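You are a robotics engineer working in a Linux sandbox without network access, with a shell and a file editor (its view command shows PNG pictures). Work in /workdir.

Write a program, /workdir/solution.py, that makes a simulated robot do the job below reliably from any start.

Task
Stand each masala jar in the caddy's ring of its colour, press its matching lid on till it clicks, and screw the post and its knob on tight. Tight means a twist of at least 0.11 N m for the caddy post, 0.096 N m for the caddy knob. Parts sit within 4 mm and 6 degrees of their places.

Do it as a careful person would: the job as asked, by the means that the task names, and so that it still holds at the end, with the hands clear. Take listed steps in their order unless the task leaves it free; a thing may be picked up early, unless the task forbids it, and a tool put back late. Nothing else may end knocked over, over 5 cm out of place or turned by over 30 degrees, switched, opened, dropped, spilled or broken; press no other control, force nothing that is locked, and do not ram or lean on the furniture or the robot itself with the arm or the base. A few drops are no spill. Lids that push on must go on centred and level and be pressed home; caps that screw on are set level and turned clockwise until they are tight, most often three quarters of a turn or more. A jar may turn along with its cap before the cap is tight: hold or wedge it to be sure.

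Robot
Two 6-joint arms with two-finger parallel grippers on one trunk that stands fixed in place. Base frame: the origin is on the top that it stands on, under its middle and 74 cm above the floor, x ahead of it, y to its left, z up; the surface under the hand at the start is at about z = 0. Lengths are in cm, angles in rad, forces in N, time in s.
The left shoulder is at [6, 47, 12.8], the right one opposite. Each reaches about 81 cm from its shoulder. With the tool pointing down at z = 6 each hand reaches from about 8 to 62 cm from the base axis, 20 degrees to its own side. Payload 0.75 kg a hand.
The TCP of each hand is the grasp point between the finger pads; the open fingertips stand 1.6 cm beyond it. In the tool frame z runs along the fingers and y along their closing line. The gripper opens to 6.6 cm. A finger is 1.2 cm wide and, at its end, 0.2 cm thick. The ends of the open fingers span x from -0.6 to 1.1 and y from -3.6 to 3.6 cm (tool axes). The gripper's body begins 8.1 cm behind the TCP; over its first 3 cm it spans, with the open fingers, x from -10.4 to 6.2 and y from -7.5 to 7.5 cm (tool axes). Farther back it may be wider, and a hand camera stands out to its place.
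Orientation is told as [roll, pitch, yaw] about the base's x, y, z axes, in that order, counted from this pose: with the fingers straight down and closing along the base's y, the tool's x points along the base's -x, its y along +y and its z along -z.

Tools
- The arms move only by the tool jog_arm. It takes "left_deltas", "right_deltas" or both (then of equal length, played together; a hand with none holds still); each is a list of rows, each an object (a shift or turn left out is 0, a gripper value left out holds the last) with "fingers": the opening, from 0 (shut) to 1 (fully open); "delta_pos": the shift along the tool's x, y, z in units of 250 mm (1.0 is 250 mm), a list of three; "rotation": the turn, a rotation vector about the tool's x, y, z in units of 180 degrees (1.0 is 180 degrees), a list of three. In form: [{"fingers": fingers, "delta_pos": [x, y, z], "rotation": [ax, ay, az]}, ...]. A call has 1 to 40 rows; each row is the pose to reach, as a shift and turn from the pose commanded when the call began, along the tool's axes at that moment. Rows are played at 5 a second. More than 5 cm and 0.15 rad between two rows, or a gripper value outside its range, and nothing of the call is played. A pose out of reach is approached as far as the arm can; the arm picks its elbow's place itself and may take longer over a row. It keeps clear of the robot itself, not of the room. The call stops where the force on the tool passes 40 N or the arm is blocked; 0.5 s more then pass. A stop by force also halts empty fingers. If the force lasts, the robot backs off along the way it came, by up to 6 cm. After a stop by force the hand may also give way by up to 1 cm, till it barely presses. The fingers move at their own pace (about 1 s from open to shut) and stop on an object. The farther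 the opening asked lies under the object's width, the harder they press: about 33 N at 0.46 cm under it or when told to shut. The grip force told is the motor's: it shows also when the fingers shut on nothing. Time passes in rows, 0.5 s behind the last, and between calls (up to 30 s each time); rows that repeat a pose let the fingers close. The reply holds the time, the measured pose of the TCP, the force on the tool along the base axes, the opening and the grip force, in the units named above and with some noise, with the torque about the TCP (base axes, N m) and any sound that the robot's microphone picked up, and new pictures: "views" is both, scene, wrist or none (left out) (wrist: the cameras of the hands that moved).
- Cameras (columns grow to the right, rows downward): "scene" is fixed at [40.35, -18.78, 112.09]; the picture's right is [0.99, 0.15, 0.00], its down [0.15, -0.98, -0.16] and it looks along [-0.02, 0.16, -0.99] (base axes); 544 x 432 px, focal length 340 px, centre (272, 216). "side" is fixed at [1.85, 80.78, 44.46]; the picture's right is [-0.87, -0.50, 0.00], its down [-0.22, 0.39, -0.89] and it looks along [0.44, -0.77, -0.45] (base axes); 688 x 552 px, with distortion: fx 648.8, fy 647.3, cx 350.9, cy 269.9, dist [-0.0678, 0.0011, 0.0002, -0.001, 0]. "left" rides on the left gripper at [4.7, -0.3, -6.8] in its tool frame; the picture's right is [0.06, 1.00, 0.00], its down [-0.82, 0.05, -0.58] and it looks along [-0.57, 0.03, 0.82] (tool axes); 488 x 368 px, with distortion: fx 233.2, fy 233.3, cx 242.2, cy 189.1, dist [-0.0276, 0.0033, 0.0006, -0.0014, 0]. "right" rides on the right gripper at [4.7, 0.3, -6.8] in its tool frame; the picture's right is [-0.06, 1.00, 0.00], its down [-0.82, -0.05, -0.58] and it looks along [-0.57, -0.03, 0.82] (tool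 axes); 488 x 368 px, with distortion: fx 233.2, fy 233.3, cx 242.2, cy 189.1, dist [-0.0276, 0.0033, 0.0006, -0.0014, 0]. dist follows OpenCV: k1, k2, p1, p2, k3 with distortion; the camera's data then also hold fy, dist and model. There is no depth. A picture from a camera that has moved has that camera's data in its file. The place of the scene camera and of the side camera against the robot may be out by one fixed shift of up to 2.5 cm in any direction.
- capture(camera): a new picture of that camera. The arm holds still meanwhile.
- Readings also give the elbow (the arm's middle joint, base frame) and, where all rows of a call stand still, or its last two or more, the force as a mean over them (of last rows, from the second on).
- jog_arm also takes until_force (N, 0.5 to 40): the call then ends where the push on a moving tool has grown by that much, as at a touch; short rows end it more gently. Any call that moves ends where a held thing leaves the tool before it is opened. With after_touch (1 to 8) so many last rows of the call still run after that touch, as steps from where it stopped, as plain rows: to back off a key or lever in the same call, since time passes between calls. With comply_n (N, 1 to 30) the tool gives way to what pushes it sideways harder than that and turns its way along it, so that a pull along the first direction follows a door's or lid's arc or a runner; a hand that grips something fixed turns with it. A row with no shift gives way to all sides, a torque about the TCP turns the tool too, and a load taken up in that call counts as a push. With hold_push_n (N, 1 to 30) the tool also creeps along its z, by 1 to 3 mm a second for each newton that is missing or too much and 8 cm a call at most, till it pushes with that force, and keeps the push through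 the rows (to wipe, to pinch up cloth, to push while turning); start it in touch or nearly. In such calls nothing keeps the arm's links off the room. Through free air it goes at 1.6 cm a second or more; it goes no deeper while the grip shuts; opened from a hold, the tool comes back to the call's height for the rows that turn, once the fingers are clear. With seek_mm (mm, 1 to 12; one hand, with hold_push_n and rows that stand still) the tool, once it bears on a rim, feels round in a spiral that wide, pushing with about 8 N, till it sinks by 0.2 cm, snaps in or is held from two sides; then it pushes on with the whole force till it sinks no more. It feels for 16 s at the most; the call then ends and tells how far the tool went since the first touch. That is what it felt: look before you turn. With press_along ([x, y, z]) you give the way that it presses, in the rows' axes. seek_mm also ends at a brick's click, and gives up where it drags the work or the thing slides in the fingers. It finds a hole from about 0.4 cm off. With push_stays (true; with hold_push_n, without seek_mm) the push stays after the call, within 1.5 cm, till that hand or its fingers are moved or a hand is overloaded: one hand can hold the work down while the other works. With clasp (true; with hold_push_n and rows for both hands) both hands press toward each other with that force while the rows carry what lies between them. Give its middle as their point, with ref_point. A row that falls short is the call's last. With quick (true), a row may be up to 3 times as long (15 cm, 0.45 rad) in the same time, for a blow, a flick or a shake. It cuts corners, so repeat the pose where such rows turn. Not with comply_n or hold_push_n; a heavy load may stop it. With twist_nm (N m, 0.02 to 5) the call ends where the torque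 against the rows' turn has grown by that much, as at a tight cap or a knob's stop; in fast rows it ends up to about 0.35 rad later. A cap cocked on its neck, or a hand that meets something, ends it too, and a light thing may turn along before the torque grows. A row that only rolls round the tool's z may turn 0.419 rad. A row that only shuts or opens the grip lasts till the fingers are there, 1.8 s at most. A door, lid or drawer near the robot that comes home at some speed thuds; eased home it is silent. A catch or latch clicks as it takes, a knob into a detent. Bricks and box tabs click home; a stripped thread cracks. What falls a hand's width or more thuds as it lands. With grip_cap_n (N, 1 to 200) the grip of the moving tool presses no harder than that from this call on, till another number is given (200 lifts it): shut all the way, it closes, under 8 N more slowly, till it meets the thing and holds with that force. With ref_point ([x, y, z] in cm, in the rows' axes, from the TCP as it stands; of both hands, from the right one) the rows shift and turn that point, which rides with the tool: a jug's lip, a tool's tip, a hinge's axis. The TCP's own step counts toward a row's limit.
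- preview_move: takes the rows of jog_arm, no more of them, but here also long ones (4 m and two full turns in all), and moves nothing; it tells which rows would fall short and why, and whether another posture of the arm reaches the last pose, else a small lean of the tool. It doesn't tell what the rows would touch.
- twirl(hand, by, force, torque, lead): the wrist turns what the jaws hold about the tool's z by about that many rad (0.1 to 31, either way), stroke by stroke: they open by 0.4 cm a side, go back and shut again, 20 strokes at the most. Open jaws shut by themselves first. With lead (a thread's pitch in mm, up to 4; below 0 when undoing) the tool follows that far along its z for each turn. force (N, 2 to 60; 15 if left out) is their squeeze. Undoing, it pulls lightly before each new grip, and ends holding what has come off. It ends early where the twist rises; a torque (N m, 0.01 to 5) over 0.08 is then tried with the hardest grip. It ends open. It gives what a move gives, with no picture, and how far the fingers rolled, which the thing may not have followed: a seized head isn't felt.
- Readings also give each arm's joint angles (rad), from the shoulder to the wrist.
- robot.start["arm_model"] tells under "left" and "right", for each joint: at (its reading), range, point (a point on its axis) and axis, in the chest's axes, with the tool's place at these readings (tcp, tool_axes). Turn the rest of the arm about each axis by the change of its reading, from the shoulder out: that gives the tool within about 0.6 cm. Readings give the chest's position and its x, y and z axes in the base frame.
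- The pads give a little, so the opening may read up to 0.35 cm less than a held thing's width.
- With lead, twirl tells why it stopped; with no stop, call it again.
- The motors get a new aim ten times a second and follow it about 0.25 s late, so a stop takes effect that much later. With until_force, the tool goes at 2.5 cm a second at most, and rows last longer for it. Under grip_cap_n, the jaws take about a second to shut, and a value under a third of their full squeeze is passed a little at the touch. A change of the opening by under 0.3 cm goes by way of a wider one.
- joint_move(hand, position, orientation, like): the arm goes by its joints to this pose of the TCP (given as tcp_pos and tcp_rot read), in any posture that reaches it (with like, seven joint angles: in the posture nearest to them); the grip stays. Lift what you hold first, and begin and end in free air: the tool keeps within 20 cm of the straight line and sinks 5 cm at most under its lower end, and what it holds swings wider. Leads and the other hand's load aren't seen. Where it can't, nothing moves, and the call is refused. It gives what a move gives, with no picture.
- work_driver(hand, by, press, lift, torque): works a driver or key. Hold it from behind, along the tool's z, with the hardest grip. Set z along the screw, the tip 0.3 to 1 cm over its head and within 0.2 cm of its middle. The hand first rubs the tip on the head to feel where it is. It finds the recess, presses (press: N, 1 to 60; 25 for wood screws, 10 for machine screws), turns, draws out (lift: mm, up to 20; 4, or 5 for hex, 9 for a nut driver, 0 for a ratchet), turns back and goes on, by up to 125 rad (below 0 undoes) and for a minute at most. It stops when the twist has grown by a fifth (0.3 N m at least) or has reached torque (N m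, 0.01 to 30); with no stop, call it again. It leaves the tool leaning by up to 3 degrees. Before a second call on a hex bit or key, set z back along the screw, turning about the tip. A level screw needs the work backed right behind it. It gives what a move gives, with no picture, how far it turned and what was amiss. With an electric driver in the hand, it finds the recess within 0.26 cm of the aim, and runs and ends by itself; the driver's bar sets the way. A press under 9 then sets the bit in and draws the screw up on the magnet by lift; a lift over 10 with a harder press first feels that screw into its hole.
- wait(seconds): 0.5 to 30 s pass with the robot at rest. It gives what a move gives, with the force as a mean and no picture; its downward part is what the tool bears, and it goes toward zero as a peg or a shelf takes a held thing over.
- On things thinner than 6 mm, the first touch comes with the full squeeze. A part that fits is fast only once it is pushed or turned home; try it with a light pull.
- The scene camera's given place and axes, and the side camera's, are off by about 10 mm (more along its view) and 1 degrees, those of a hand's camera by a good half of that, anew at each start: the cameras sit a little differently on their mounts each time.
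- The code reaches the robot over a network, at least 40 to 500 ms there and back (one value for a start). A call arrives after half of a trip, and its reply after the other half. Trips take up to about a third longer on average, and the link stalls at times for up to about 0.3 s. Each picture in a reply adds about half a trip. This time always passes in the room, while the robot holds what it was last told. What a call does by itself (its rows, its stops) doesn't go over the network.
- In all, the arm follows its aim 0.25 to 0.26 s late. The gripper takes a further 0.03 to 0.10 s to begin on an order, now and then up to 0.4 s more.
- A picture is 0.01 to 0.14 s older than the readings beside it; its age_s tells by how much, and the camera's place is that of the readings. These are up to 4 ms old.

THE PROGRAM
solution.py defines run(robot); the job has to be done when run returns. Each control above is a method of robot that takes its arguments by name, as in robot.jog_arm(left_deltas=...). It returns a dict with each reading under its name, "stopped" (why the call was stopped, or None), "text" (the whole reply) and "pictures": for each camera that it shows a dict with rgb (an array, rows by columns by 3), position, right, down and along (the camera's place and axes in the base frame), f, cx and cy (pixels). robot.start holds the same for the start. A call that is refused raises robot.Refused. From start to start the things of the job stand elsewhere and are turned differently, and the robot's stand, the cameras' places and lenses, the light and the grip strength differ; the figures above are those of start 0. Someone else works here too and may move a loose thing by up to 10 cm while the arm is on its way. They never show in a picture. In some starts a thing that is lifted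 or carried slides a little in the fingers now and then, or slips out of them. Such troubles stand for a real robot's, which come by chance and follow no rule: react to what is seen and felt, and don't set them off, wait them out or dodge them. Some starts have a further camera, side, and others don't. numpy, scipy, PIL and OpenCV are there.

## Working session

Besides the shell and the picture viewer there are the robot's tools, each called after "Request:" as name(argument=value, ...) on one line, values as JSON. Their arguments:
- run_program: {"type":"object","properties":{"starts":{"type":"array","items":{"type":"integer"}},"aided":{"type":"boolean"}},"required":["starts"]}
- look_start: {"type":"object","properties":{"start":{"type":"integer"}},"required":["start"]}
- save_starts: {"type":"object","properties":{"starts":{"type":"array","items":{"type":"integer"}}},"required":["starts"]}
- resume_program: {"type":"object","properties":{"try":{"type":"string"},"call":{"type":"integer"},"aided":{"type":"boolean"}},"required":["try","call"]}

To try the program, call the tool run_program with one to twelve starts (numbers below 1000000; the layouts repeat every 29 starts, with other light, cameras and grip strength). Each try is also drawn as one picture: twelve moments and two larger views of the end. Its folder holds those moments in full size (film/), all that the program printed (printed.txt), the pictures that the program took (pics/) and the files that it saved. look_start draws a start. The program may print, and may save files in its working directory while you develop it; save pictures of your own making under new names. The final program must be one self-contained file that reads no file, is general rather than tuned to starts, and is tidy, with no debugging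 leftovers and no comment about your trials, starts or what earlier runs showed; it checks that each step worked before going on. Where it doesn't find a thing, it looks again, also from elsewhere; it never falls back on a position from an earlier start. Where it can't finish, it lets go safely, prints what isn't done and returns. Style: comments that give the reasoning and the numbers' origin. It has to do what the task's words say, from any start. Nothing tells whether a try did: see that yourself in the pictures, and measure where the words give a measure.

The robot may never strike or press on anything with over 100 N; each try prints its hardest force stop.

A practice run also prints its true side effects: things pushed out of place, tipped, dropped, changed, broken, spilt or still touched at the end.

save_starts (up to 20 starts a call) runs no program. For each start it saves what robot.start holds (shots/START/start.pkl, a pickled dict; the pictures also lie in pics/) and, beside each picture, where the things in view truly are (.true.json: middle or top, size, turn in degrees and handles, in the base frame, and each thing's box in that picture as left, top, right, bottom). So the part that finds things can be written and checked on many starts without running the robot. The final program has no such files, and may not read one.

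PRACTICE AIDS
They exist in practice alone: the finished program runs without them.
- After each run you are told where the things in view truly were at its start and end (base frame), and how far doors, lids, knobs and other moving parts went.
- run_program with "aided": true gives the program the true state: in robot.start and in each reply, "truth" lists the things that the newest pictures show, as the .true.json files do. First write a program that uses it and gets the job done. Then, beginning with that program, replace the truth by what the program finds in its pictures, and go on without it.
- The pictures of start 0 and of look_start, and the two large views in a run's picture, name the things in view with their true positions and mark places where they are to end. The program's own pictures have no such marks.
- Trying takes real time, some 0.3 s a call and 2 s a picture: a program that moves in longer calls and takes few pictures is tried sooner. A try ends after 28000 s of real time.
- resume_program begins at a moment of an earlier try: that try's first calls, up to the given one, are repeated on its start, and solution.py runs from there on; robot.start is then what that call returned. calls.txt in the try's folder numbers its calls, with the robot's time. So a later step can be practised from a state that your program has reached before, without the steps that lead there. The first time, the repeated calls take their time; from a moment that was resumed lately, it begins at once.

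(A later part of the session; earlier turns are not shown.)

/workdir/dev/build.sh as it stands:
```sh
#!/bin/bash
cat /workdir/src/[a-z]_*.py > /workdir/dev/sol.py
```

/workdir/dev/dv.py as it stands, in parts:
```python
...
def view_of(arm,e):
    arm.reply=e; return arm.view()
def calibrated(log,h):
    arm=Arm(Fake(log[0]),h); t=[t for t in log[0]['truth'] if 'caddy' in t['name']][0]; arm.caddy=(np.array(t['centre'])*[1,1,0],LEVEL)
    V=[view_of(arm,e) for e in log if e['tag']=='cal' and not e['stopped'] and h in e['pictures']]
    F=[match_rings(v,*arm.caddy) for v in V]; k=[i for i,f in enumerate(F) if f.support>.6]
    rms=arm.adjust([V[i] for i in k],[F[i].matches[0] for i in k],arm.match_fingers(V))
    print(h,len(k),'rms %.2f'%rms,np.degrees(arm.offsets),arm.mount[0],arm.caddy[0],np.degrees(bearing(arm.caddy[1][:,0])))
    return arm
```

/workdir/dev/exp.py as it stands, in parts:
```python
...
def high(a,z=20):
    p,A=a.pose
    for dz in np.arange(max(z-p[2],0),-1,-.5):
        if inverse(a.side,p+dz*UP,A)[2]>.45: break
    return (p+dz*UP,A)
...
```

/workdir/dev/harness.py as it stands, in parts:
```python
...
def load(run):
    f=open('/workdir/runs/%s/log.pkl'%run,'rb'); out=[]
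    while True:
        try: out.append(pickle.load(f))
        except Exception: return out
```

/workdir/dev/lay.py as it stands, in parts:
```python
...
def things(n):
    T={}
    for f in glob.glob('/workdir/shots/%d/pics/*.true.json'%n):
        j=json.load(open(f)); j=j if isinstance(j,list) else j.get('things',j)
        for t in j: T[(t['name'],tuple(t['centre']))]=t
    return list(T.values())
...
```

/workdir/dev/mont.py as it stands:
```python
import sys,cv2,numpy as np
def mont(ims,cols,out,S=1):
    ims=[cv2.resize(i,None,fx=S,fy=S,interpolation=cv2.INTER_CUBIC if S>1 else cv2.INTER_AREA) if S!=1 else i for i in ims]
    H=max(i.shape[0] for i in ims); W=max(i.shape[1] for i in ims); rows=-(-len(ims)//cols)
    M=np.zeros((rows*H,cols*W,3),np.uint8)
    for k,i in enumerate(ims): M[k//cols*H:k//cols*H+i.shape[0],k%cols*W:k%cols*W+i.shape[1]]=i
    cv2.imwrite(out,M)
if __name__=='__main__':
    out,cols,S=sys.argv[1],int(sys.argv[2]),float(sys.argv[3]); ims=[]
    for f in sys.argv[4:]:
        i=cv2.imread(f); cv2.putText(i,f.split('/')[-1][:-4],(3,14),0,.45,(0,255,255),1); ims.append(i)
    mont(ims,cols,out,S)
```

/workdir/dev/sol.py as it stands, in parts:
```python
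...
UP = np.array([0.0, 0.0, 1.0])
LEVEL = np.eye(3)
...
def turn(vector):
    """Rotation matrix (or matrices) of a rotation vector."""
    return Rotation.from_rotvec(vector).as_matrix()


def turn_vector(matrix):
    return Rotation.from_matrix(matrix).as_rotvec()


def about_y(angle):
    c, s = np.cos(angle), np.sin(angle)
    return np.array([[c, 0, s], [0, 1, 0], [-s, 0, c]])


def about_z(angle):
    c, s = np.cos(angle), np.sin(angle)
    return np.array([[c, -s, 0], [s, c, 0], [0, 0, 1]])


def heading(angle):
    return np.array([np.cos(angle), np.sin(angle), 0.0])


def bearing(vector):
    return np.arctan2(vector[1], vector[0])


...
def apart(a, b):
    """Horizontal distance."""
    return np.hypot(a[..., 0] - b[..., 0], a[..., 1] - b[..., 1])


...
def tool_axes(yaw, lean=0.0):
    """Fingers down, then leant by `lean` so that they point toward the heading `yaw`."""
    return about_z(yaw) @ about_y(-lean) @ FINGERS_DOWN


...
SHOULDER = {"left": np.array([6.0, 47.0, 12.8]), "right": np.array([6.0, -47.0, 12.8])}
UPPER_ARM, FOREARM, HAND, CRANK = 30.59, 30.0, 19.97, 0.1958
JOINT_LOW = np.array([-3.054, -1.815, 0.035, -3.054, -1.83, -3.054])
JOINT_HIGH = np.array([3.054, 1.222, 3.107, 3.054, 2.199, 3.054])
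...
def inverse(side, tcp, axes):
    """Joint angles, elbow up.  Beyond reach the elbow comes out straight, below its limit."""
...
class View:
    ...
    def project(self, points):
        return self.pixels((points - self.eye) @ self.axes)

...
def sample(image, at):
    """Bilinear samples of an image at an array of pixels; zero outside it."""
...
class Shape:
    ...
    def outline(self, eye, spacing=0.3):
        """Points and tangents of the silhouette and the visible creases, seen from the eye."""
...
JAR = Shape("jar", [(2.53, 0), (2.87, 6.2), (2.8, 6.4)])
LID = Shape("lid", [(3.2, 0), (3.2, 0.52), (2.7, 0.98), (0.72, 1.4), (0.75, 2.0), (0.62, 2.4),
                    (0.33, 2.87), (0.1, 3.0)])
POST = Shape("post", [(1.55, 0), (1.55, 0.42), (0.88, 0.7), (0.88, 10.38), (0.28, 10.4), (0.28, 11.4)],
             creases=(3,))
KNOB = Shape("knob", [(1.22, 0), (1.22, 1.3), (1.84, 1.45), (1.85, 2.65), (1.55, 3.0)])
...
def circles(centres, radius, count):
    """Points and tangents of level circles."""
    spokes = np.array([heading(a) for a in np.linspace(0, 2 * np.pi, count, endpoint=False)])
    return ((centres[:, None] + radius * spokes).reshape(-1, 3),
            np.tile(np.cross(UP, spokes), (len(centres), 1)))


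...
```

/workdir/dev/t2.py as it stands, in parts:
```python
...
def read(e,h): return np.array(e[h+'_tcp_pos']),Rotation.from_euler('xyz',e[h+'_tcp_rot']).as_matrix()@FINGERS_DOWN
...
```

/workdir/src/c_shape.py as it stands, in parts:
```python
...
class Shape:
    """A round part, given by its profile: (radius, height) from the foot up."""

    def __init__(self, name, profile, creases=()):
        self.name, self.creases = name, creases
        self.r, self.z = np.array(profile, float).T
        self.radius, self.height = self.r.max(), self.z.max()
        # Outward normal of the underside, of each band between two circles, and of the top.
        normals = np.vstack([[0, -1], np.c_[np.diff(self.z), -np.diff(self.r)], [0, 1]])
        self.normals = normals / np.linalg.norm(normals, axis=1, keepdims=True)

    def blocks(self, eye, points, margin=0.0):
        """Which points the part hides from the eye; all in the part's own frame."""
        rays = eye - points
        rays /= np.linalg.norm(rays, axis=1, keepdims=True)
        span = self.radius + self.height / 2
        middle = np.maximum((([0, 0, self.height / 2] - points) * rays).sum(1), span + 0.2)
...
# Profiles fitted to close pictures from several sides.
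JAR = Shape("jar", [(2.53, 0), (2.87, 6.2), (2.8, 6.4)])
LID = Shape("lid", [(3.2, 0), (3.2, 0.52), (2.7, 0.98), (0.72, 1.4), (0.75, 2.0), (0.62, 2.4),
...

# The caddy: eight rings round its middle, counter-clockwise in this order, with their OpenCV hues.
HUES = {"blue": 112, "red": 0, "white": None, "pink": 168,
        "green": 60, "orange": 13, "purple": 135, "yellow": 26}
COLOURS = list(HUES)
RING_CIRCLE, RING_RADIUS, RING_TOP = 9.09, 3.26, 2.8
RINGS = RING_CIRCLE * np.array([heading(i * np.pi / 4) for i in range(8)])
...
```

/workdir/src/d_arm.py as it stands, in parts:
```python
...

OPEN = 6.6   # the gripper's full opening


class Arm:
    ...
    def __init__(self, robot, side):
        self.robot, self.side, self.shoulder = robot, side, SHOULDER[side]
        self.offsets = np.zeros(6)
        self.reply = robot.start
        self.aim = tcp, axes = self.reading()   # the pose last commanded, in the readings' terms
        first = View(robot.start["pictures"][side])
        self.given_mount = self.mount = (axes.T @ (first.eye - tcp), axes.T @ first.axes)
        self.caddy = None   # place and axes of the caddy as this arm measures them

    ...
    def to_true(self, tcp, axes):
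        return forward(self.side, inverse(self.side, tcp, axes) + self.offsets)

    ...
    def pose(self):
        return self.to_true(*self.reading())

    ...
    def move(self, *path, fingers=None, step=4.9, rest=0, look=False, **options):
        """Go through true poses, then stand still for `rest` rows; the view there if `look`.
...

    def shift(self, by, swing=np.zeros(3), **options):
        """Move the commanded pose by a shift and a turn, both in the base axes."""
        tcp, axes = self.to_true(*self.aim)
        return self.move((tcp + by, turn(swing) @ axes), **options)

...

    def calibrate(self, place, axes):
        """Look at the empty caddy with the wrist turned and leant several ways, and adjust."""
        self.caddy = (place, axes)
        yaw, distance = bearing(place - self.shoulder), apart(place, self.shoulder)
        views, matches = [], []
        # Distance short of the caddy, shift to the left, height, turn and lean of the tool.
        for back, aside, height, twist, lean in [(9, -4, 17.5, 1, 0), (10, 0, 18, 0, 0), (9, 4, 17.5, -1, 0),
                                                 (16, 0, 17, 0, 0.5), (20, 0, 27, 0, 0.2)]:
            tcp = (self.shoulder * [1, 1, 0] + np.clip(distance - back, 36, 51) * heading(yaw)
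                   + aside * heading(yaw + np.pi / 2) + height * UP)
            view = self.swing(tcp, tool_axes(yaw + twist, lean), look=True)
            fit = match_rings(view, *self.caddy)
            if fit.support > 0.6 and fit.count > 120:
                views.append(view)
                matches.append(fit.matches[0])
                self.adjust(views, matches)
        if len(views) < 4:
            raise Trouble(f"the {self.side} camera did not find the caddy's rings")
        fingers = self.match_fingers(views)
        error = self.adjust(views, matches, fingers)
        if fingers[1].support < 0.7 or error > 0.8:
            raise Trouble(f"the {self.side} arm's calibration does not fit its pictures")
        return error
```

View /workdir/tmp/m.jpg

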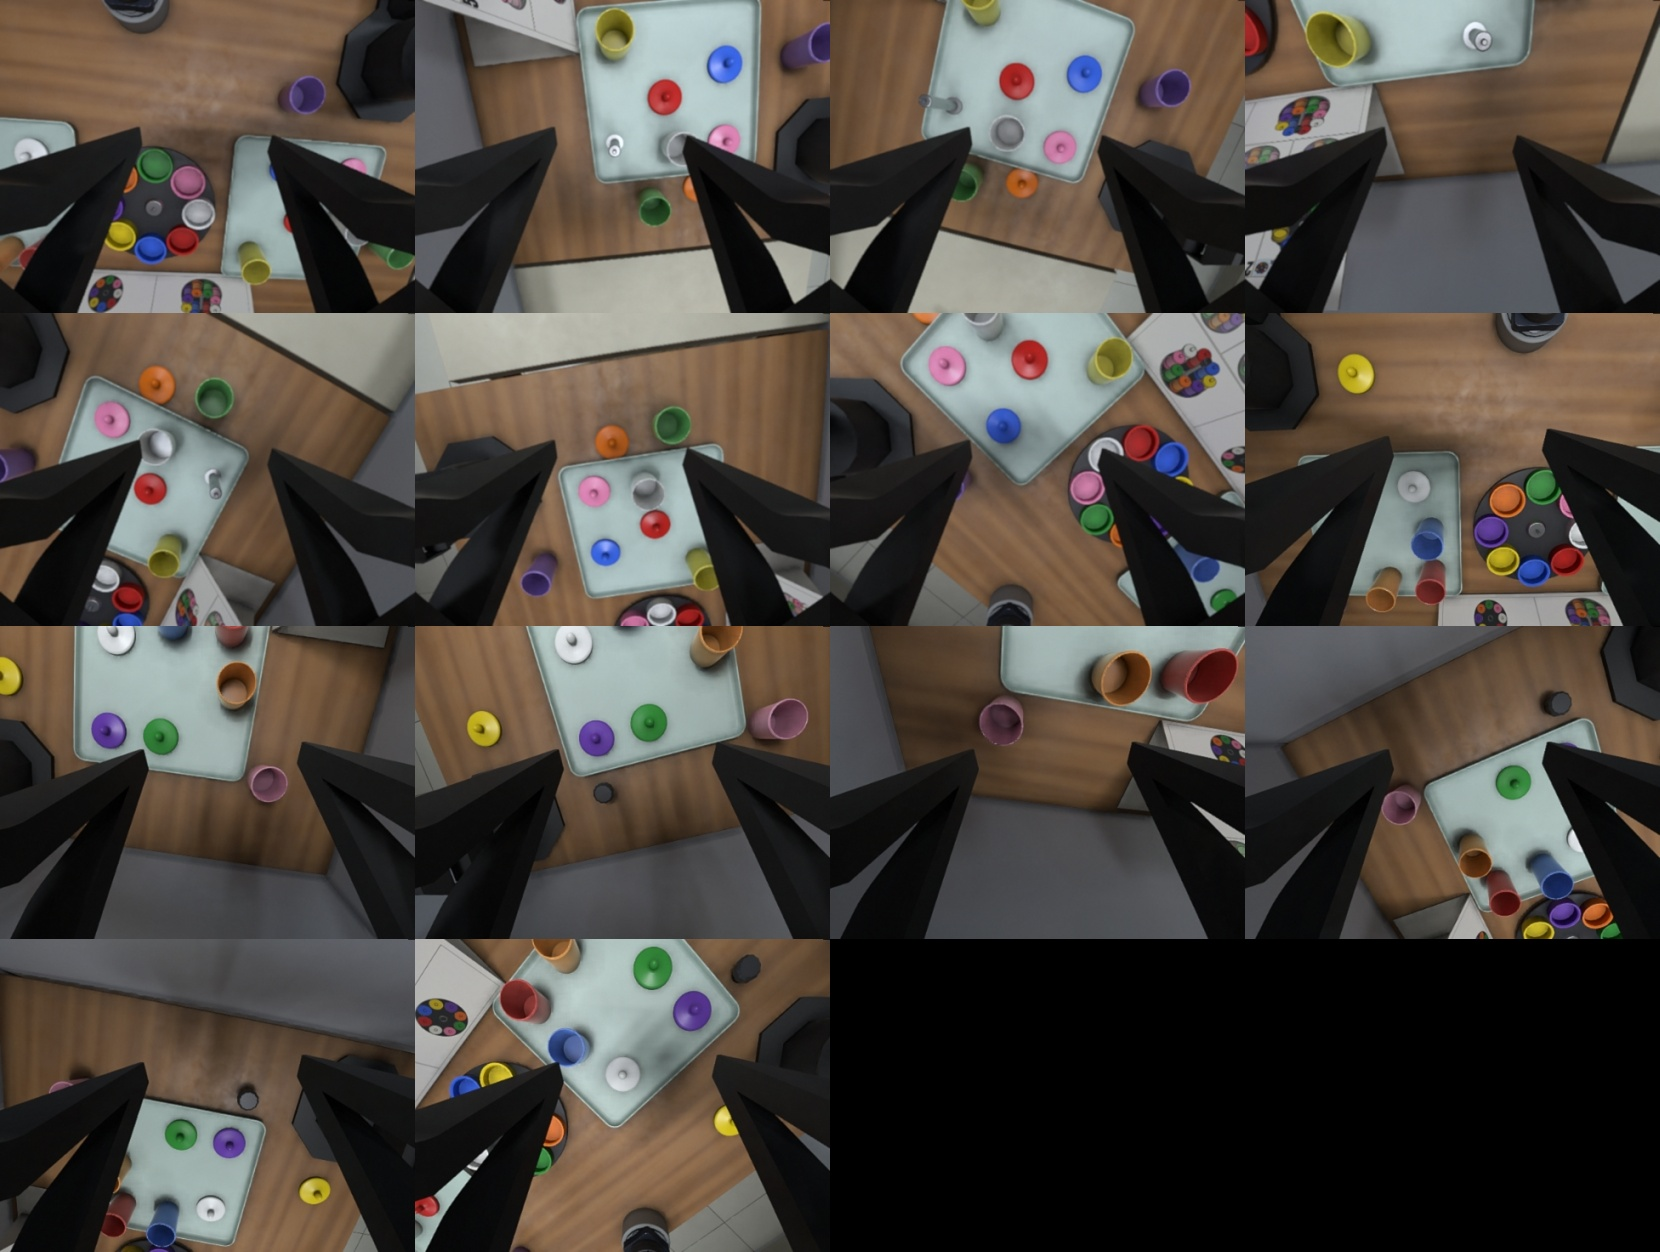

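```bash
cd /workdir; cat > src/e_find.py <<'EOF'


# ---------------------------------------------------------------- finding the parts

def edge_field(view):
    """Each pixel's edge direction as a doubled angle: near length 1 on a clear edge, 0 if plain."""
    smooth = cv2.GaussianBlur(view.lab, (0, 0), 0.7)
    gx, gy = (cv2.Sobel(smooth, cv2.CV_32F, *order) / 8 for order in ((1, 0), (0, 1)))
    xx, yy, xy = (cv2.GaussianBlur((a * b).sum(2), (0, 0), 0.8) for a, b in ((gx, gx), (gy, gy), (gx, gy)))
    grain = 1.2   # Lab units per pixel; the wood's grain and the sensor's noise stay below it
    return np.dstack([(xx - yy) / (xx + yy + grain ** 2), 2 * xy / (xx + yy + grain ** 2), view.clear])


def outline_match(view, field, shape, places):
    """For a part standing at each place: its outline's summed match with the edges, and the
    visible share, both as fractions of the whole outline."""
    match, share = np.zeros((2, len(places)), np.float32)
    away = view.eye - places
    band = np.round(np.hypot(away[:, 0], away[:, 1]) / 2)   # one outline serves 2 cm of distance
    shown = sample(view.clear, view.project(places + shape.height / 2 * UP)) > 0.5
    shown &= (np.linalg.norm(away, axis=1) < 58) & (-away @ view.axes[:, 2] > 4)
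    for ring in np.unique(band[shown]):
        chosen = shown & (band == ring)
        points, tangents = shape.outline(np.array([2 * ring + 0.1, 0, away[0, 2]]), 0.55)
        tangents /= np.linalg.norm(tangents, axis=1, keepdims=True)
        facing = turn(np.arctan2(away[chosen, 1], away[chosen, 0])[:, None] * UP)
        to_camera = (np.swapaxes(facing, 1, 2) @ view.axes).astype(np.float32)
        local = np.float32(points) @ to_camera - np.float32(away[chosen] @ view.axes)[:, None]
        along = np.float32(tangents) @ to_camera
        dx, dy = (along[..., i] * local[..., 2] - along[..., 2] * local[..., i] for i in (0, 1))
        cos, sin, clear = np.moveaxis(sample(field, view.pixels(local)), -1, 0)
        agreement = (cos * (dy * dy - dx * dx) - sin * 2 * dx * dy) / (dx * dx + dy * dy + 1e-9)
        match[chosen], share[chosen] = (agreement * clear).mean(1), clear.mean(1)
    return match, share


def scan(views, shapes, low, high):
    """Parts that stand on the table between two corners: (score, shape, place), best first.

    All views vote on one grid.  Where two finds overlap, the better one stays.
    """
    pitch = min(view.eye[2] for view in views) / 90   # about 2.5 px
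    grid = np.moveaxis(np.mgrid[low[0]:high[0]:pitch, low[1]:high[1]:pitch, 0.2:1], 0, -1)[:, :, 0]
    fields, finds = [edge_field(view) for view in views], []
    for shape in shapes:
        votes, weight = 0, 0.25   # a place seen only in part, or once, counts for less
        for view, field in zip(views, fields):
            match, share = (m.reshape(grid.shape[:2]) for m in outline_match(view, field, shape, grid.reshape(-1, 3)))
            votes, weight = votes + cv2.dilate(match, np.ones((3, 3))), weight + share
        score = cv2.GaussianBlur(votes / weight, (0, 0), 0.8)
        peaks = (score >= cv2.dilate(score, np.ones((9, 9)))) & (score > 0.2)
        finds += [(value, shape, place) for value, place in zip(score[peaks], grid[peaks])]
    kept = []
    for value, shape, place in sorted(finds, key=lambda find: -find[0]):
        if all(apart(place, other) > 0.9 * (shape.radius + rival.radius) for _, rival, other in kept):
            kept.append((value, shape, place))
    return kept


def part_colour(views, shape, place, axes=LEVEL):
    """Median RGB of the pixels that lie well inside the part's outline."""
    heights = np.linspace(0.1, 0.9, 7) * shape.height
    points = np.vstack([circles(z * UP[None], 0.7 * np.interp(z, shape.z, shape.r), 12)[0] for z in heights])
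    pixels = []
    for view in views:
        at = view.project(place + points @ axes.T)
        pixels.append(sample(view.rgb, at)[sample(view.clear, at) > 0.5])
    return np.median(np.vstack(pixels), 0)
EOF
dev/build.sh; cat > dev/t7.py <<'EOF'
import sys; sys.path.insert(0,'/workdir/dev')
from dv import *
from harness import load
import colorsys
for run in sys.argv[1:]:
  log=load(run); T=log[0]['truth']; tc=np.array([t for t in T if 'caddy' in t['name']][0]['centre'])
  from lay import things
  T=things(int(run.split('start')[1])%29)
  for h in ('left','right'):
    E=[e for e in log if e['tag']=='survey' and h in e['pictures']]
    if not E: continue
    arm=calibrated(log,h); V=[view_of(arm,e) for e in E]; t0=time.time()
    F=scan(V,(JAR,LID,POST,KNOB),*(([4,-5],[69,66]) if h=='left' else ([4,-72],[69,5]))); dt=time.time()-t0
    print(run,h,'%.1fs'%dt); k=0
    for sc,sh,p in F:
        if apart(p,arm.caddy[0])<14: continue
        t=min(T,key=lambda t:apart(np.array(t['centre']),p)); d=apart(np.array(t['centre']),p)
        rgb=part_colour(V,sh,p); hsv=cv2.cvtColor(np.uint8(rgb)[None,None],cv2.COLOR_RGB2HSV)[0,0]
        ok=d<2.5 and t['name'].endswith(sh.name)
        if not ok: k+=1
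        if ok or k<5: print('  %.2f %-4s %5.1f %5.1f %s hsv %s'%(sc,sh.name,p[0],p[1],'ok %.1f'%d if ok else '?? '+(t['name'] if d<4 else ''),hsv))
EOF
python3 dev/t7.py 015_start{8,13}
```

```text
left 5 rms 0.41 [ 0.02 -0.33  0.48 -1.91 -0.5   2.67] [ 5.25 -0.29 -7.22] [36.57  3.05 -0.04] -2.695495520490625
015_start8 left 1.8s
  0.92 jar   46.6  23.9 ok 0.7 hsv [ 29 137 117]
  0.87 jar   42.9  53.5 ok 0.6 hsv [ 61 103  74]
  0.87 jar   13.3  28.3 ok 0.4 hsv [136 102  85]
  0.82 lid   38.4  33.9 ??  hsv [  0 200 167]
  0.77 lid   27.3  43.1 ok 0.4 hsv [164 102 200]
  0.77 lid   27.0  29.1 ok 0.4 hsv [112 188 201]
  0.76 jar   36.9  43.1 ok 0.4 hsv [105  12 126]
  0.74 jar   12.1  53.9 ??  hsv [105  19  55]
  0.70 lid   32.5  52.0 ok 0.5 hsv [ 13 213 163]
  0.65 knob   4.0  55.0 ??  hsv [105  26  39]
  0.59 post  48.8  41.3 ??  hsv [ 88  28 128]
right 5 rms 0.28 [ 0.04  0.52 -0.07 -2.94 -1.12 -0.22] [ 4.19 -0.31 -6.1 ] [38.24  2.76 -0.03] -2.28119681166794
015_start8 right 2.3s
  0.85 jar   49.6 -28.2 ok 1.2 hsv [ 14 146 110]
  0.84 jar   56.7 -42.4 ok 1.1 hsv [169  90  91]
  0.83 jar   47.8 -18.2 ok 1.2 hsv [  3 142  95]
  0.83 jar   37.8 -18.2 ok 1.0 hsv [109 125 110]
  0.80 lid   27.9 -37.5 ok 1.1 hsv [131 160 140]
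  0.79 lid   37.5 -37.1 ok 0.9 hsv [ 62 155 122]
  0.78 lid    7.9 -30.0 ok 1.1 hsv [ 27 219 182]
  0.76 knob  26.8 -47.1 ??  hsv [114  25  51]
  0.75 lid   28.6 -20.7 ok 0.7 hsv [100   8 193]
  0.68 jar   12.9 -52.8 ??  hsv [110  23  34]
  0.49 jar   57.8  -5.8 ??  hsv [23 38 54]
  0.41 post   9.7 -56.3 ??  hsv [135  23  22]
left 5 rms 0.35 [-0.02 -0.14  0.28  1.44 -0.62  0.62] [ 4.43  0.38 -6.26] [35.06 -1.09 -0.04] 0.19975187226854937
015_start13 left 2.3s
  0.91 jar   42.8  23.7 ok 0.6 hsv [ 28 151 128]
  0.90 jar   54.2  43.8 ok 0.7 hsv [ 55 126  77]
  0.88 jar   43.5  36.6 ok 0.1 hsv [131  80 109]
  0.85 lid   32.4  38.8 ok 0.4 hsv [ 13 220 212]
  0.84 jar   13.7  -2.8 ok 0.6 hsv [113 127 116]
  0.79 lid   22.7  19.8 ??  hsv [  1 204 156]
  0.77 lid   22.7  29.1 ok 0.4 hsv [112 179 184]
  0.75 lid   10.5  33.4 ok 0.3 hsv [169 109 210]
  0.66 post  11.2  55.6 ??  hsv [30 19 40]
  0.64 post  55.0  29.1 ??  hsv [ 17 113  90]
  0.63 jar   31.3  26.9 ok 0.3 hsv [ 34  17 119]
  0.57 knob  61.1   0.0 ??  hsv [ 23  24 181]
right 5 rms 0.39 [ 0.03  0.09  0.2  -1.01 -2.52 -0.36] [ 4.67  0.29 -6.45] [35.6  -1.74 -0.01] 0.011902924136178985
015_start13 right 2.1s
  0.91 jar   33.8 -29.3 ok 0.8 hsv [ 15 147 125]
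  0.87 jar   47.1 -53.7 ok 0.3 hsv [176  98  91]
  0.87 jar   51.7 -39.7 ok 0.7 hsv [  3 170  93]
  0.83 jar    9.0 -54.8 ??  hsv [30 26 29]
  0.81 jar   14.0  -3.5 ok 0.9 hsv [119 109 108]
  0.80 knob  12.6 -27.5 ??  hsv [18 27 48]
  0.76 lid   24.1 -52.6 ok 0.8 hsv [134 153 120]
  0.75 lid   61.0 -30.0 ok 0.7 hsv [ 59 161 119]
  0.71 lid   11.9 -35.4 ok 1.0 hsv [ 26 222 201]
  0.71 lid   23.0 -22.8 ok 0.8 hsv [ 26  24 182]
  0.51 knob   4.0 -55.1 ??  hsv [30 14 18]
  0.47 knob  61.8  -3.1 ??  hsv [100  17 135]
```

```bash
cd /workdir; cat > dev/t8.py <<'EOF'
import sys; sys.path.insert(0,'/workdir/dev')
from dv import *
from harness import load
ims=[]
for run in sys.argv[1:]:
  log=load(run); S=5
  g=np.moveaxis(np.mgrid[45:-45:-1/S,75:-75:-1/S,0:1],0,-1)[:,:,0]; acc=[]
  for h in ('left','right'):
    arm=calibrated(log,h); V=[view_of(arm,e) for e in log if e['tag'] in('survey','cal') and h in e['pictures']]
    for v in V:
        W=g+arm.caddy[0]; at=v.project(W); ok=(sample(v.clear,at)>.5)&((W-v.eye)@v.axes[:,2]>5)&(np.linalg.norm(W-v.eye,axis=-1)<60)
        acc.append(np.where(ok[...,None],sample(v.rgb,at),np.nan).astype(np.float32))
  im=np.uint8(np.nan_to_num(np.nanmedian(acc,0)))[...,::-1].copy()
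  for y in (65,-65,20,-20): cv2.line(im,((75-y)*S,0),((75-y)*S,90*S),(0,255,255),1)
  for x in (13,35): cv2.line(im,(0,(45-x)*S),(150*S,(45-x)*S),(0,255,255),1)
  ims.append(im)
mont(ims,2,'/workdir/tmp/m.jpg')
EOF
python3 dev/t8.py 015_start{1,13,19,22} 2>&1 | grep -v rms | tail -3
```

```text
/workdir/dev/t8.py:13: RuntimeWarning: All-NaN slice encountered
  im=np.uint8(np.nan_to_num(np.nanmedian(acc,0)))[...,::-1].copy()
```

View /workdir/tmp/m.jpg

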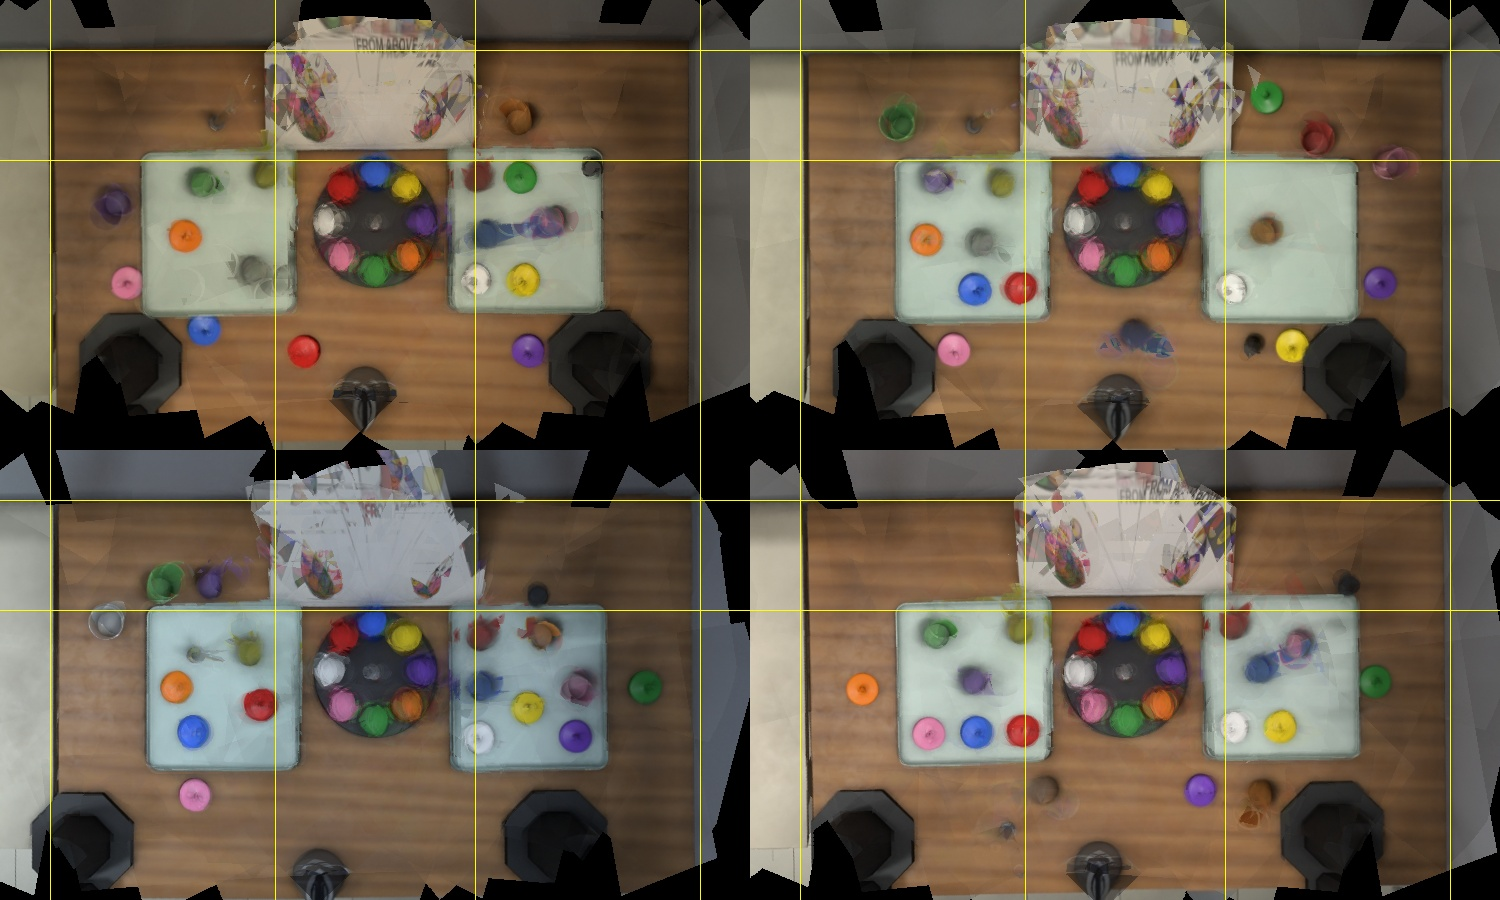

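```bash
cd /workdir; python3 - <<'EOF'
s=open('src/c_shape.py').read()
s=s.replace('''    """A round part, given by its profile: (radius, height) from the foot up."""

    def __init__(self, name, profile, creases=()):
        self.name, self.creases = name, creases
''','''    """A round part, given by its profile: (radius, height) from the foot up.

    It is pinched `pinch` above its foot, where the shut fingers read `width`.
    """

    def __init__(self, name, profile, pinch, width, creases=()):
        self.name, self.pinch, self.width, self.creases = name, pinch, width, creases
''')
s=s.replace('''        # Outward normal''','''        self.tiers = [(r, z) for r, z in profile if not ((self.r >= r) & (self.z > z)).any()]
        # Outward normal''')
a=s.index('JAR = Shape'); b=s.index('# The caddy: eight')
s=s[:a]+'''JAR = Shape("jar", [(2.53, 0), (2.87, 6.2), (2.8, 6.4)], 4.9, 5.43)
LID = Shape("lid", [(3.2, 0), (3.2, 0.52), (2.7, 0.98), (0.72, 1.4), (0.75, 2.0), (0.62, 2.4),
                    (0.33, 2.87), (0.1, 3.0)], 2.0, 1.38)
POST = Shape("post", [(1.55, 0), (1.55, 0.42), (0.88, 0.7), (0.88, 10.38), (0.28, 10.4), (0.28, 11.4)],
             6.8, 1.66, creases=(3,))
KNOB = Shape("knob", [(1.22, 0), (1.22, 1.3), (1.84, 1.45), (1.85, 2.65), (1.55, 3.0)], 2.0, 3.55)

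'''+s[b:]
s=s.replace("RING_CIRCLE, RING_RADIUS, RING_TOP = 9.09, 3.26, 2.8","CADDY_RADIUS, RING_CIRCLE, RING_RADIUS, RING_TOP = 12.5, 9.09, 3.26, 2.8")
open('src/c_shape.py','w').write(s)

s=open('src/d_arm.py').read()
a=s.index('    def shift(self'); b=s.index('    def calibrate(self')
s=s[:a]+'''    def shift(self, by, **options):
        """Move the commanded pose along the base axes."""
        tcp, axes = self.to_true(*self.aim)
        return self.move((tcp + by, axes), **options)

    def at(self, point):
        """Where a point of the tool frame is now."""
        tcp, axes = self.pose
        return tcp + axes @ point

    def steer(self, point, goal, axes, **options):
        """The soft joints rest some millimetres off their aim: add what `point` of the tool frame
        is missing to `goal`, and what the tool is missing to `axes`.  It never aims upward, as
        friction that changes sides would make the arm hunt."""
        aim, aim_axes = self.to_true(*self.aim)
        miss, swing = goal - self.at(point), turn_vector(axes @ self.pose[1].T)
        if np.linalg.norm(swing) > 0.015:   # less than that is lost in the wrist's friction
            axes = turn(0.8 * swing) @ aim_axes
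        else:
            axes = aim_axes
        miss = [0.9 * miss[0], 0.9 * miss[1], min(miss[2], 0)]
        return self.move((aim + aim_axes @ point + miss - axes @ point, axes), step=2, **options)

    def centre(self, point, goal, axes, within, tries=4):
        """Steer sideways only, till the point is over the goal; returns how far off it stays."""
        for _ in range(tries):
            if apart(self.at(point), goal) > within:
                self.steer(point, goal + 99 * UP, axes)
        return apart(self.at(point), goal)

    def stretch(self, tcp, axes):
        """How far a pose lies beyond easy reach (below 0: within it), measured outward."""
        wrist = tcp - axes[:, 2] * HAND - self.shoulder
        return np.hypot(wrist[0], wrist[1]) - np.sqrt(max(EASY_REACH ** 2 - wrist[2] ** 2, 0))

    def within_reach(self, tcp, axes):
        """The pose, drawn toward the shoulder as far as it has to be."""
        outward = heading(bearing(tcp - axes[:, 2] * HAND - self.shoulder))
        return tcp - max(self.stretch(tcp, axes), 0) * outward, axes

'''+s[b:]
s=s.replace("OPEN = 6.6   # the gripper's full opening","OPEN = 6.6   # the gripper's full opening\nEASY_REACH = 60.15   # shoulder to wrist with the elbow still bent by a quarter of a radian")
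s=s.replace("        self.caddy = None ","        self.parked = False\n        self.caddy = None ")
open('src/d_arm.py','w').write(s)
EOF
cat >> src/e_find.py <<'EOF'


def colour_misses(rgb):
    """How far a colour is from each of the eight, on a wheel of hue with white in its middle."""
    hue, saturation, _ = cv2.cvtColor(np.uint8(rgb)[None, None], cv2.COLOR_RGB2HSV)[0, 0].astype(float)
    seen = min(saturation / 120, 1) * np.exp(2j * np.radians(hue))
    return np.array([abs(seen - (0 if own is None else (0.8 if colour == "pink" else 1) * np.exp(2j * np.radians(own))))
                     for colour, own in HUES.items()])
EOF
cat > src/f_bench.py <<'EOF'


# ---------------------------------------------------------------- the bench, and room to move

class Part:
    """One of the 18 parts: where its foot was last seen, and its seat in the caddy's frame."""

    def __init__(self, shape, colour=None):
        self.shape, self.colour = shape, colour
        self.name = f"{colour} {shape.name}" if colour else shape.name
        self.place, self.axes = None, LEVEL
        self.seat = None   # measured once it is mounted


def hand_points(opening):
    """Corners of the fingers and of the gripper's body in the tool frame, each with a radius."""
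    points = []
    for mirror in (-1, 1):
        # A finger widens and thickens from its tip up: x from, x to, thickness, z.
        for x0, x1, thickness, z in [(-0.3, 0.8, 0.14, 1.62), (-0.6, 1.1, 0.75, 0.3), (-1.1, 1.35, 1.35, -1),
                                     (-2, 2, 2.4, -3.3), (-2.7, 2.7, 3, -5.5)]:
            points += [(x, mirror * (opening / 2 + thickness), z, 0) for x in (x0, x1)]
        # The rail, the camera on the +x side and the block on the -x side.
        points += [(x, mirror * y, z, 0.7) for x, y, z in [
            (3, 7.5, -8.1), (-3, 7.5, -8.1), (0, 7.5, -11), (3, 4, -8.1), (-3, 4, -8.1), (3, 1, -8.1),
            (6.2, 1.2, -6.2), (-7, 2.5, -10), (-10.4, 2.5, -9.5), (-12, 2.5, -14)]]
    return np.array(points + [(0, 0, -HAND, 5)])


class Bench:
    """What stands round the arms."""

    def __init__(self, middle):
        self.middle = middle   # the caddy starts in the table's middle, with the card behind it
        self.caddy = middle
        self.parts = ([Part(shape, colour) for shape in (JAR, LID) for colour in COLOURS]
                      + [Part(POST), Part(KNOB)])

    def part(self, shape, colour=None):
        return next(part for part in self.parts if part.shape is shape and part.colour == colour)

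    def furniture_room(self, points):
        """Distance to the walls at the table's edges and to the card, which leans back by 35 degrees."""
        x, y, z = np.moveaxis(points - self.middle, -1, 0)
        card = np.maximum.reduce([np.abs(y) - 22, 0.82 * (13 - x) + 0.57 * z, z - 25])
        return np.minimum.reduce([62.5 - np.abs(y), 34 - x, card])

    def is_table(self, place):
        """Whether a loose part could stand there."""
        return (self.furniture_room(place) > 0 and apart(place, self.caddy) > CADDY_RADIUS + 1
                and apart(place, UP) > 6 and all(apart(place, s) > 11 for s in SHOULDER.values()))

    def room(self, points, radii, skip, doubt=0.0):
        """Least distance of balls (along the last axis) from everything but the part `skip`.

        Round things count as upright cylinders, loose ones `doubt` wider than they are.
        """
        posts = [(0, 0, 2.5, 200), (0, 0, 5.5, 6), (*self.caddy[:2], CADDY_RADIUS + doubt, RING_TOP)]
        posts += [(*s[:2], r, top) for s in SHOULDER.values() for r, top in [(10.5, 2.5), (6, 18)]]
        posts += [(*part.place[:2], r + doubt, part.place[2] + z) for part in self.parts
                  if part is not skip and part.place is not None for r, z in part.shape.tiers]
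        posts = np.array(posts)
        gaps = np.maximum(apart(points[..., None, :], posts) - posts[:, 2], points[..., 2:] - posts[:, 3])
        return (np.minimum(gaps.min(-1), self.furniture_room(points)) - radii).min(-1)

    def arm_room(self, arm, poses, opening, skip, doubt=0.0, load=np.zeros((0, 4))):
        """For each pose, the room round the hand, what it carries and the back of the upper arm."""
        balls = np.vstack([hand_points(opening), load])
        points = np.array([tcp + balls[:, :3] @ axes.T for tcp, axes in poses])
        joints = [inverse(arm.side, *pose) for pose in poses]
        elbows = np.array([arm.shoulder + about_z(q[0]) @ about_y(q[1])[:, 2] * UPPER_ARM for q in joints])
        return np.minimum(self.room(points, balls[:, 3], skip, doubt), self.furniture_room(elbows) - 7)

    def free_spot(self, part):
        """Where both arms reach and a part can wait: the bare strip in front of the caddy."""
        spots = np.mgrid[11:26, -10:11, 0:1].reshape(3, -1).T + self.middle * [0, 1, 0]
        room = self.room(spots[:, None] + UP, part.shape.radius, part)
        farther = np.max([apart(spots, shoulder) for shoulder in SHOULDER.values()], 0)
        return spots[np.argmax(np.minimum(room, 4) + 0.15 * np.minimum(room, 9) - 0.15 * farther)]


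# ---------------------------------------------------------------- how to hold a part

LEANS = np.array([-0.45, -0.3, -0.15, 0, 0.07, 0.15, 0.25, 0.35, 0.45, 0.55])


def pinch_point(shape):
    """The tool frame's point that goes to a part's axis: the middle of the pads' tips, or the
    wrist's own axis for a part that is to be screwed."""
    return np.array([0.0 if shape in (POST, KNOB) else 0.25, 0, 1.2])


def grip_pose(shape, place, axes):
    return place + shape.pinch * UP - axes @ pinch_point(shape), axes


def gape(shape):
    """The opening with which the fingers go round a part."""
    return min(shape.width + 1.8, OPEN)


def grips(bench, arm, part, place, rise):
    """For each of LEANS, the cost of the best yaw to hold the part at a place, and that yaw.

    The tool leans about the closing line only, so that both pads meet the part at one height.
    The hand must be able to rise straight up from there by `rise`.
    """
    yaws = bearing(place - arm.shoulder) + np.radians(np.arange(-140, 141, 10))
    costs = np.full((len(LEANS), len(yaws)), np.inf)
    for i, lean in enumerate(LEANS):
        for j, yaw in enumerate(yaws):
            tcp, axes = grip_pose(part.shape, place, tool_axes(yaw, lean))
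            poses = [(tcp, axes), (tcp + rise * UP, axes)]
            stretch, q = arm.stretch(*poses[1]), np.array([inverse(arm.side, *pose) for pose in poses])
            if stretch < 0 and ((q > JOINT_LOW + 0.15) & (q < JOINT_HIGH - 0.15)).all():
                room = bench.arm_room(arm, poses, gape(part.shape), part).min()
                costs[i, j] = (4 * lean ** 2 + 0.12 * q[0, 5] ** 2 + 0.15 * max(stretch + 2, 0) ** 2
                               + 2 * max(1.5 - room, 0) ** 2 + 20 * max(0.4 - room, 0))
    return costs.min(1), yaws[costs.argmin(1)]
EOF
dev/build.sh; cat > dev/t9.py <<'EOF'
import sys; sys.path.insert(0,'/workdir/dev')
from dv import *
from harness import load
from lay import things
for run in sys.argv[1:]:
  log=load(run); T=things(int(run.split('start')[1])%29); finds=[]
  for h in ('left','right'):
    E=[e for e in log if e['tag']=='survey' and h in e['pictures']]
    if not E: continue
    arm=calibrated(log,h); V=[view_of(arm,e) for e in E]; b=Bench(arm.caddy[0])
    F=[f for f in scan(V,(JAR,LID,POST,KNOB),*(([4,-8],[69,66]) if h=='left' else ([4,-72],[69,8]))) if b.is_table(f[2])]
    o=[]
    for sc,sh,p in F:
        t=min(T,key=lambda t:apart(np.array(t['centre']),p)); d=apart(np.array(t['centre']),p); ok=d<2.5 and t['name'].endswith(sh.name)
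        m=colour_misses(part_colour(V,sh,p)); k=np.argsort(m)
        o.append('%s%s %.2f'%('' if ok else '?',sh.name,sc)+(' %s %.2f/%.2f'%(COLOURS[k[0]],m[k[0]],m[k[1]]) if sh in(JAR,LID) else '')+('' if ok else '(%.0f,%.0f)'%tuple(p[:2])))
    print(run,h,'; '.join(o[:14]))
EOF
python3 dev/t9.py 015_start{1,5,8,13,19,22} | grep -v rms
```

```text
015_start1 left jar 0.87 purple 0.26/0.75; jar 0.86 green 0.28/0.86; jar 0.84 yellow 0.00/0.45; ?lid 0.81 red 0.07/0.38(9,12); lid 0.78 orange 0.00/0.45; lid 0.76 blue 0.03/0.81; lid 0.71 pink 0.22/0.24; ?post 0.60(54,30); jar 0.60 white 0.34/0.66; ?jar 0.37 orange 0.00/0.45(41,11); ?knob 0.33(29,47); ?jar 0.33 orange 0.10/0.35(4,60); ?knob 0.31(33,47); ?knob 0.29(46,43)
015_start1 right ?knob 0.87(45,-45); lid 0.86 purple 0.00/0.78; jar 0.85 pink 0.27/0.36; jar 0.83 red 0.17/0.28; jar 0.82 blue 0.24/0.79; lid 0.81 green 0.07/1.00; jar 0.80 orange 0.03/0.42; lid 0.77 yellow 0.03/0.42; lid 0.67 white 0.26/0.72; ?jar 0.34 orange 0.03/0.42(4,8); ?jar 0.34 orange 0.03/0.42(52,-25); ?jar 0.33 white 0.24/0.80(38,-22); ?knob 0.31(15,-36); ?knob 0.30(20,-19)
015_start5 left jar 0.89 green 0.15/0.88; jar 0.88 purple 0.26/0.59; jar 0.87 yellow 0.00/0.45; lid 0.80 orange 0.00/0.45; lid 0.76 blue 0.00/0.78; ?lid 0.76 red 0.03/0.42(27,18); lid 0.76 pink 0.05/0.41; lid 0.74 white 0.03/0.81; jar 0.69 white 0.08/0.84; ?post 0.61(11,14); ?post 0.37(36,11); ?jar 0.34 orange 0.15/0.41(19,0); ?knob 0.32(22,16); ?knob 0.31(33,46)
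015_start8 left jar 0.92 yellow 0.10/0.55; jar 0.87 green 0.15/0.86; jar 0.87 purple 0.15/0.76; ?lid 0.82 red 0.00/0.42(38,34); lid 0.77 pink 0.13/0.53; lid 0.77 blue 0.00/0.78; jar 0.76 white 0.08/0.86; lid 0.70 orange 0.00/0.45; ?post 0.59(49,41); ?knob 0.36(48,-8); ?knob 0.34(49,-3); ?knob 0.33(38,51); ?knob 0.33(24,47); ?knob 0.30(51,47)
015_start8 right jar 0.85 orange 0.03/0.42; jar 0.84 pink 0.06/0.41; jar 0.83 red 0.10/0.35; jar 0.83 blue 0.10/0.88; lid 0.80 purple 0.14/0.65; lid 0.79 green 0.07/1.00; lid 0.78 yellow 0.03/0.48; ?knob 0.76(27,-47); lid 0.75 white 0.07/0.85; ?knob 0.35(24,-41); ?knob 0.35(38,-14); ?knob 0.31(30,-10); ?knob 0.30(42,-18); ?jar 0.29 orange 0.03/0.42(44,-10)
015_start13 left jar 0.91 yellow 0.07/0.52; jar 0.91 green 0.17/0.97; jar 0.88 purple 0.45/0.55; lid 0.85 orange 0.00/0.45; jar 0.84 blue 0.03/0.75; ?lid 0.79 red 0.03/0.42(23,20); lid 0.77 blue 0.00/0.78; lid 0.75 pink 0.12/0.34; ?post 0.66(55,29); jar 0.64 white 0.14/0.84; ?knob 0.45(46,43); ?post 0.41(5,61); ?jar 0.37 orange 0.00/0.45(41,11); ?lid 0.35 white 0.18/0.82(45,17)
015_start13 right jar 0.91 orange 0.07/0.38; jar 0.87 red 0.22/0.23; jar 0.87 red 0.10/0.35; jar 0.81 blue 0.25/0.53; ?knob 0.80(13,-28); lid 0.76 purple 0.03/0.75; lid 0.75 green 0.03/1.00; lid 0.71 yellow 0.00/0.45; lid 0.71 white 0.20/0.78; ?jar 0.35 orange 0.07/0.38(19,-0); ?knob 0.34(20,-50); ?knob 0.32(46,-45); ?post 0.31(4,-63); ?post 0.29(5,4)
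015_start19 left jar 0.91 purple 0.25/0.53; jar 0.88 white 0.19/0.82; ?lid 0.87 red 0.00/0.42(33,11); jar 0.87 green 0.12/0.93; jar 0.86 yellow 0.17/0.62; lid 0.81 orange 0.00/0.45; lid 0.79 blue 0.00/0.78; lid 0.79 pink 0.17/0.59; ?post 0.69(43,25); ?post 0.54(27,-5); ?jar 0.39 orange 0.13/0.41(45,1); ?knob 0.31(31,1); ?knob 0.31(54,26); ?lid 0.30 white 0.33/0.76(24,30)
015_start19 right jar 1.01 orange 0.03/0.42; jar 0.90 blue 0.03/0.81; jar 0.87 red 0.00/0.42; jar 0.84 pink 0.27/0.61; lid 0.82 green 0.17/1.00; lid 0.79 yellow 0.07/0.52; lid 0.76 purple 0.24/0.55; ?knob 0.75(54,-43); lid 0.69 white 0.24/0.77; ?knob 0.43(31,2); ?post 0.42(21,8); ?jar 0.39 white 0.36/0.76(44,7); ?knob 0.37(34,3); ?knob 0.36(29,6)
015_start22 left jar 0.90 green 0.28/0.72; jar 0.89 purple 0.24/0.59; jar 0.89 yellow 0.07/0.52; lid 0.80 orange 0.00/0.45; lid 0.80 pink 0.08/0.41; lid 0.78 blue 0.00/0.78; ?lid 0.77 red 0.03/0.42(29,15); jar 0.77 white 0.07/0.76; ?post 0.67(9,18); ?knob 0.39(25,38); ?knob 0.37(51,38); ?knob 0.31(25,11); ?lid 0.30 yellow 0.07/0.38(49,10); ?knob 0.29(35,43)
015_start22 right jar 0.88 pink 0.25/0.46; jar 0.86 red 0.07/0.38; jar 0.85 blue 0.04/0.81; lid 0.80 yellow 0.00/0.45; lid 0.79 purple 0.07/0.72; jar 0.79 orange 0.00/0.45; ?knob 0.75(55,-49); lid 0.74 green 0.00/1.00; lid 0.71 white 0.09/0.76; ?lid 0.51 orange 0.03/0.42(50,8); ?jar 0.33 orange 0.03/0.42(45,-18); ?jar 0.32 orange 0.08/0.44(4,7); ?knob 0.29(24,-24); ?knob 0.29(29,-19)
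```

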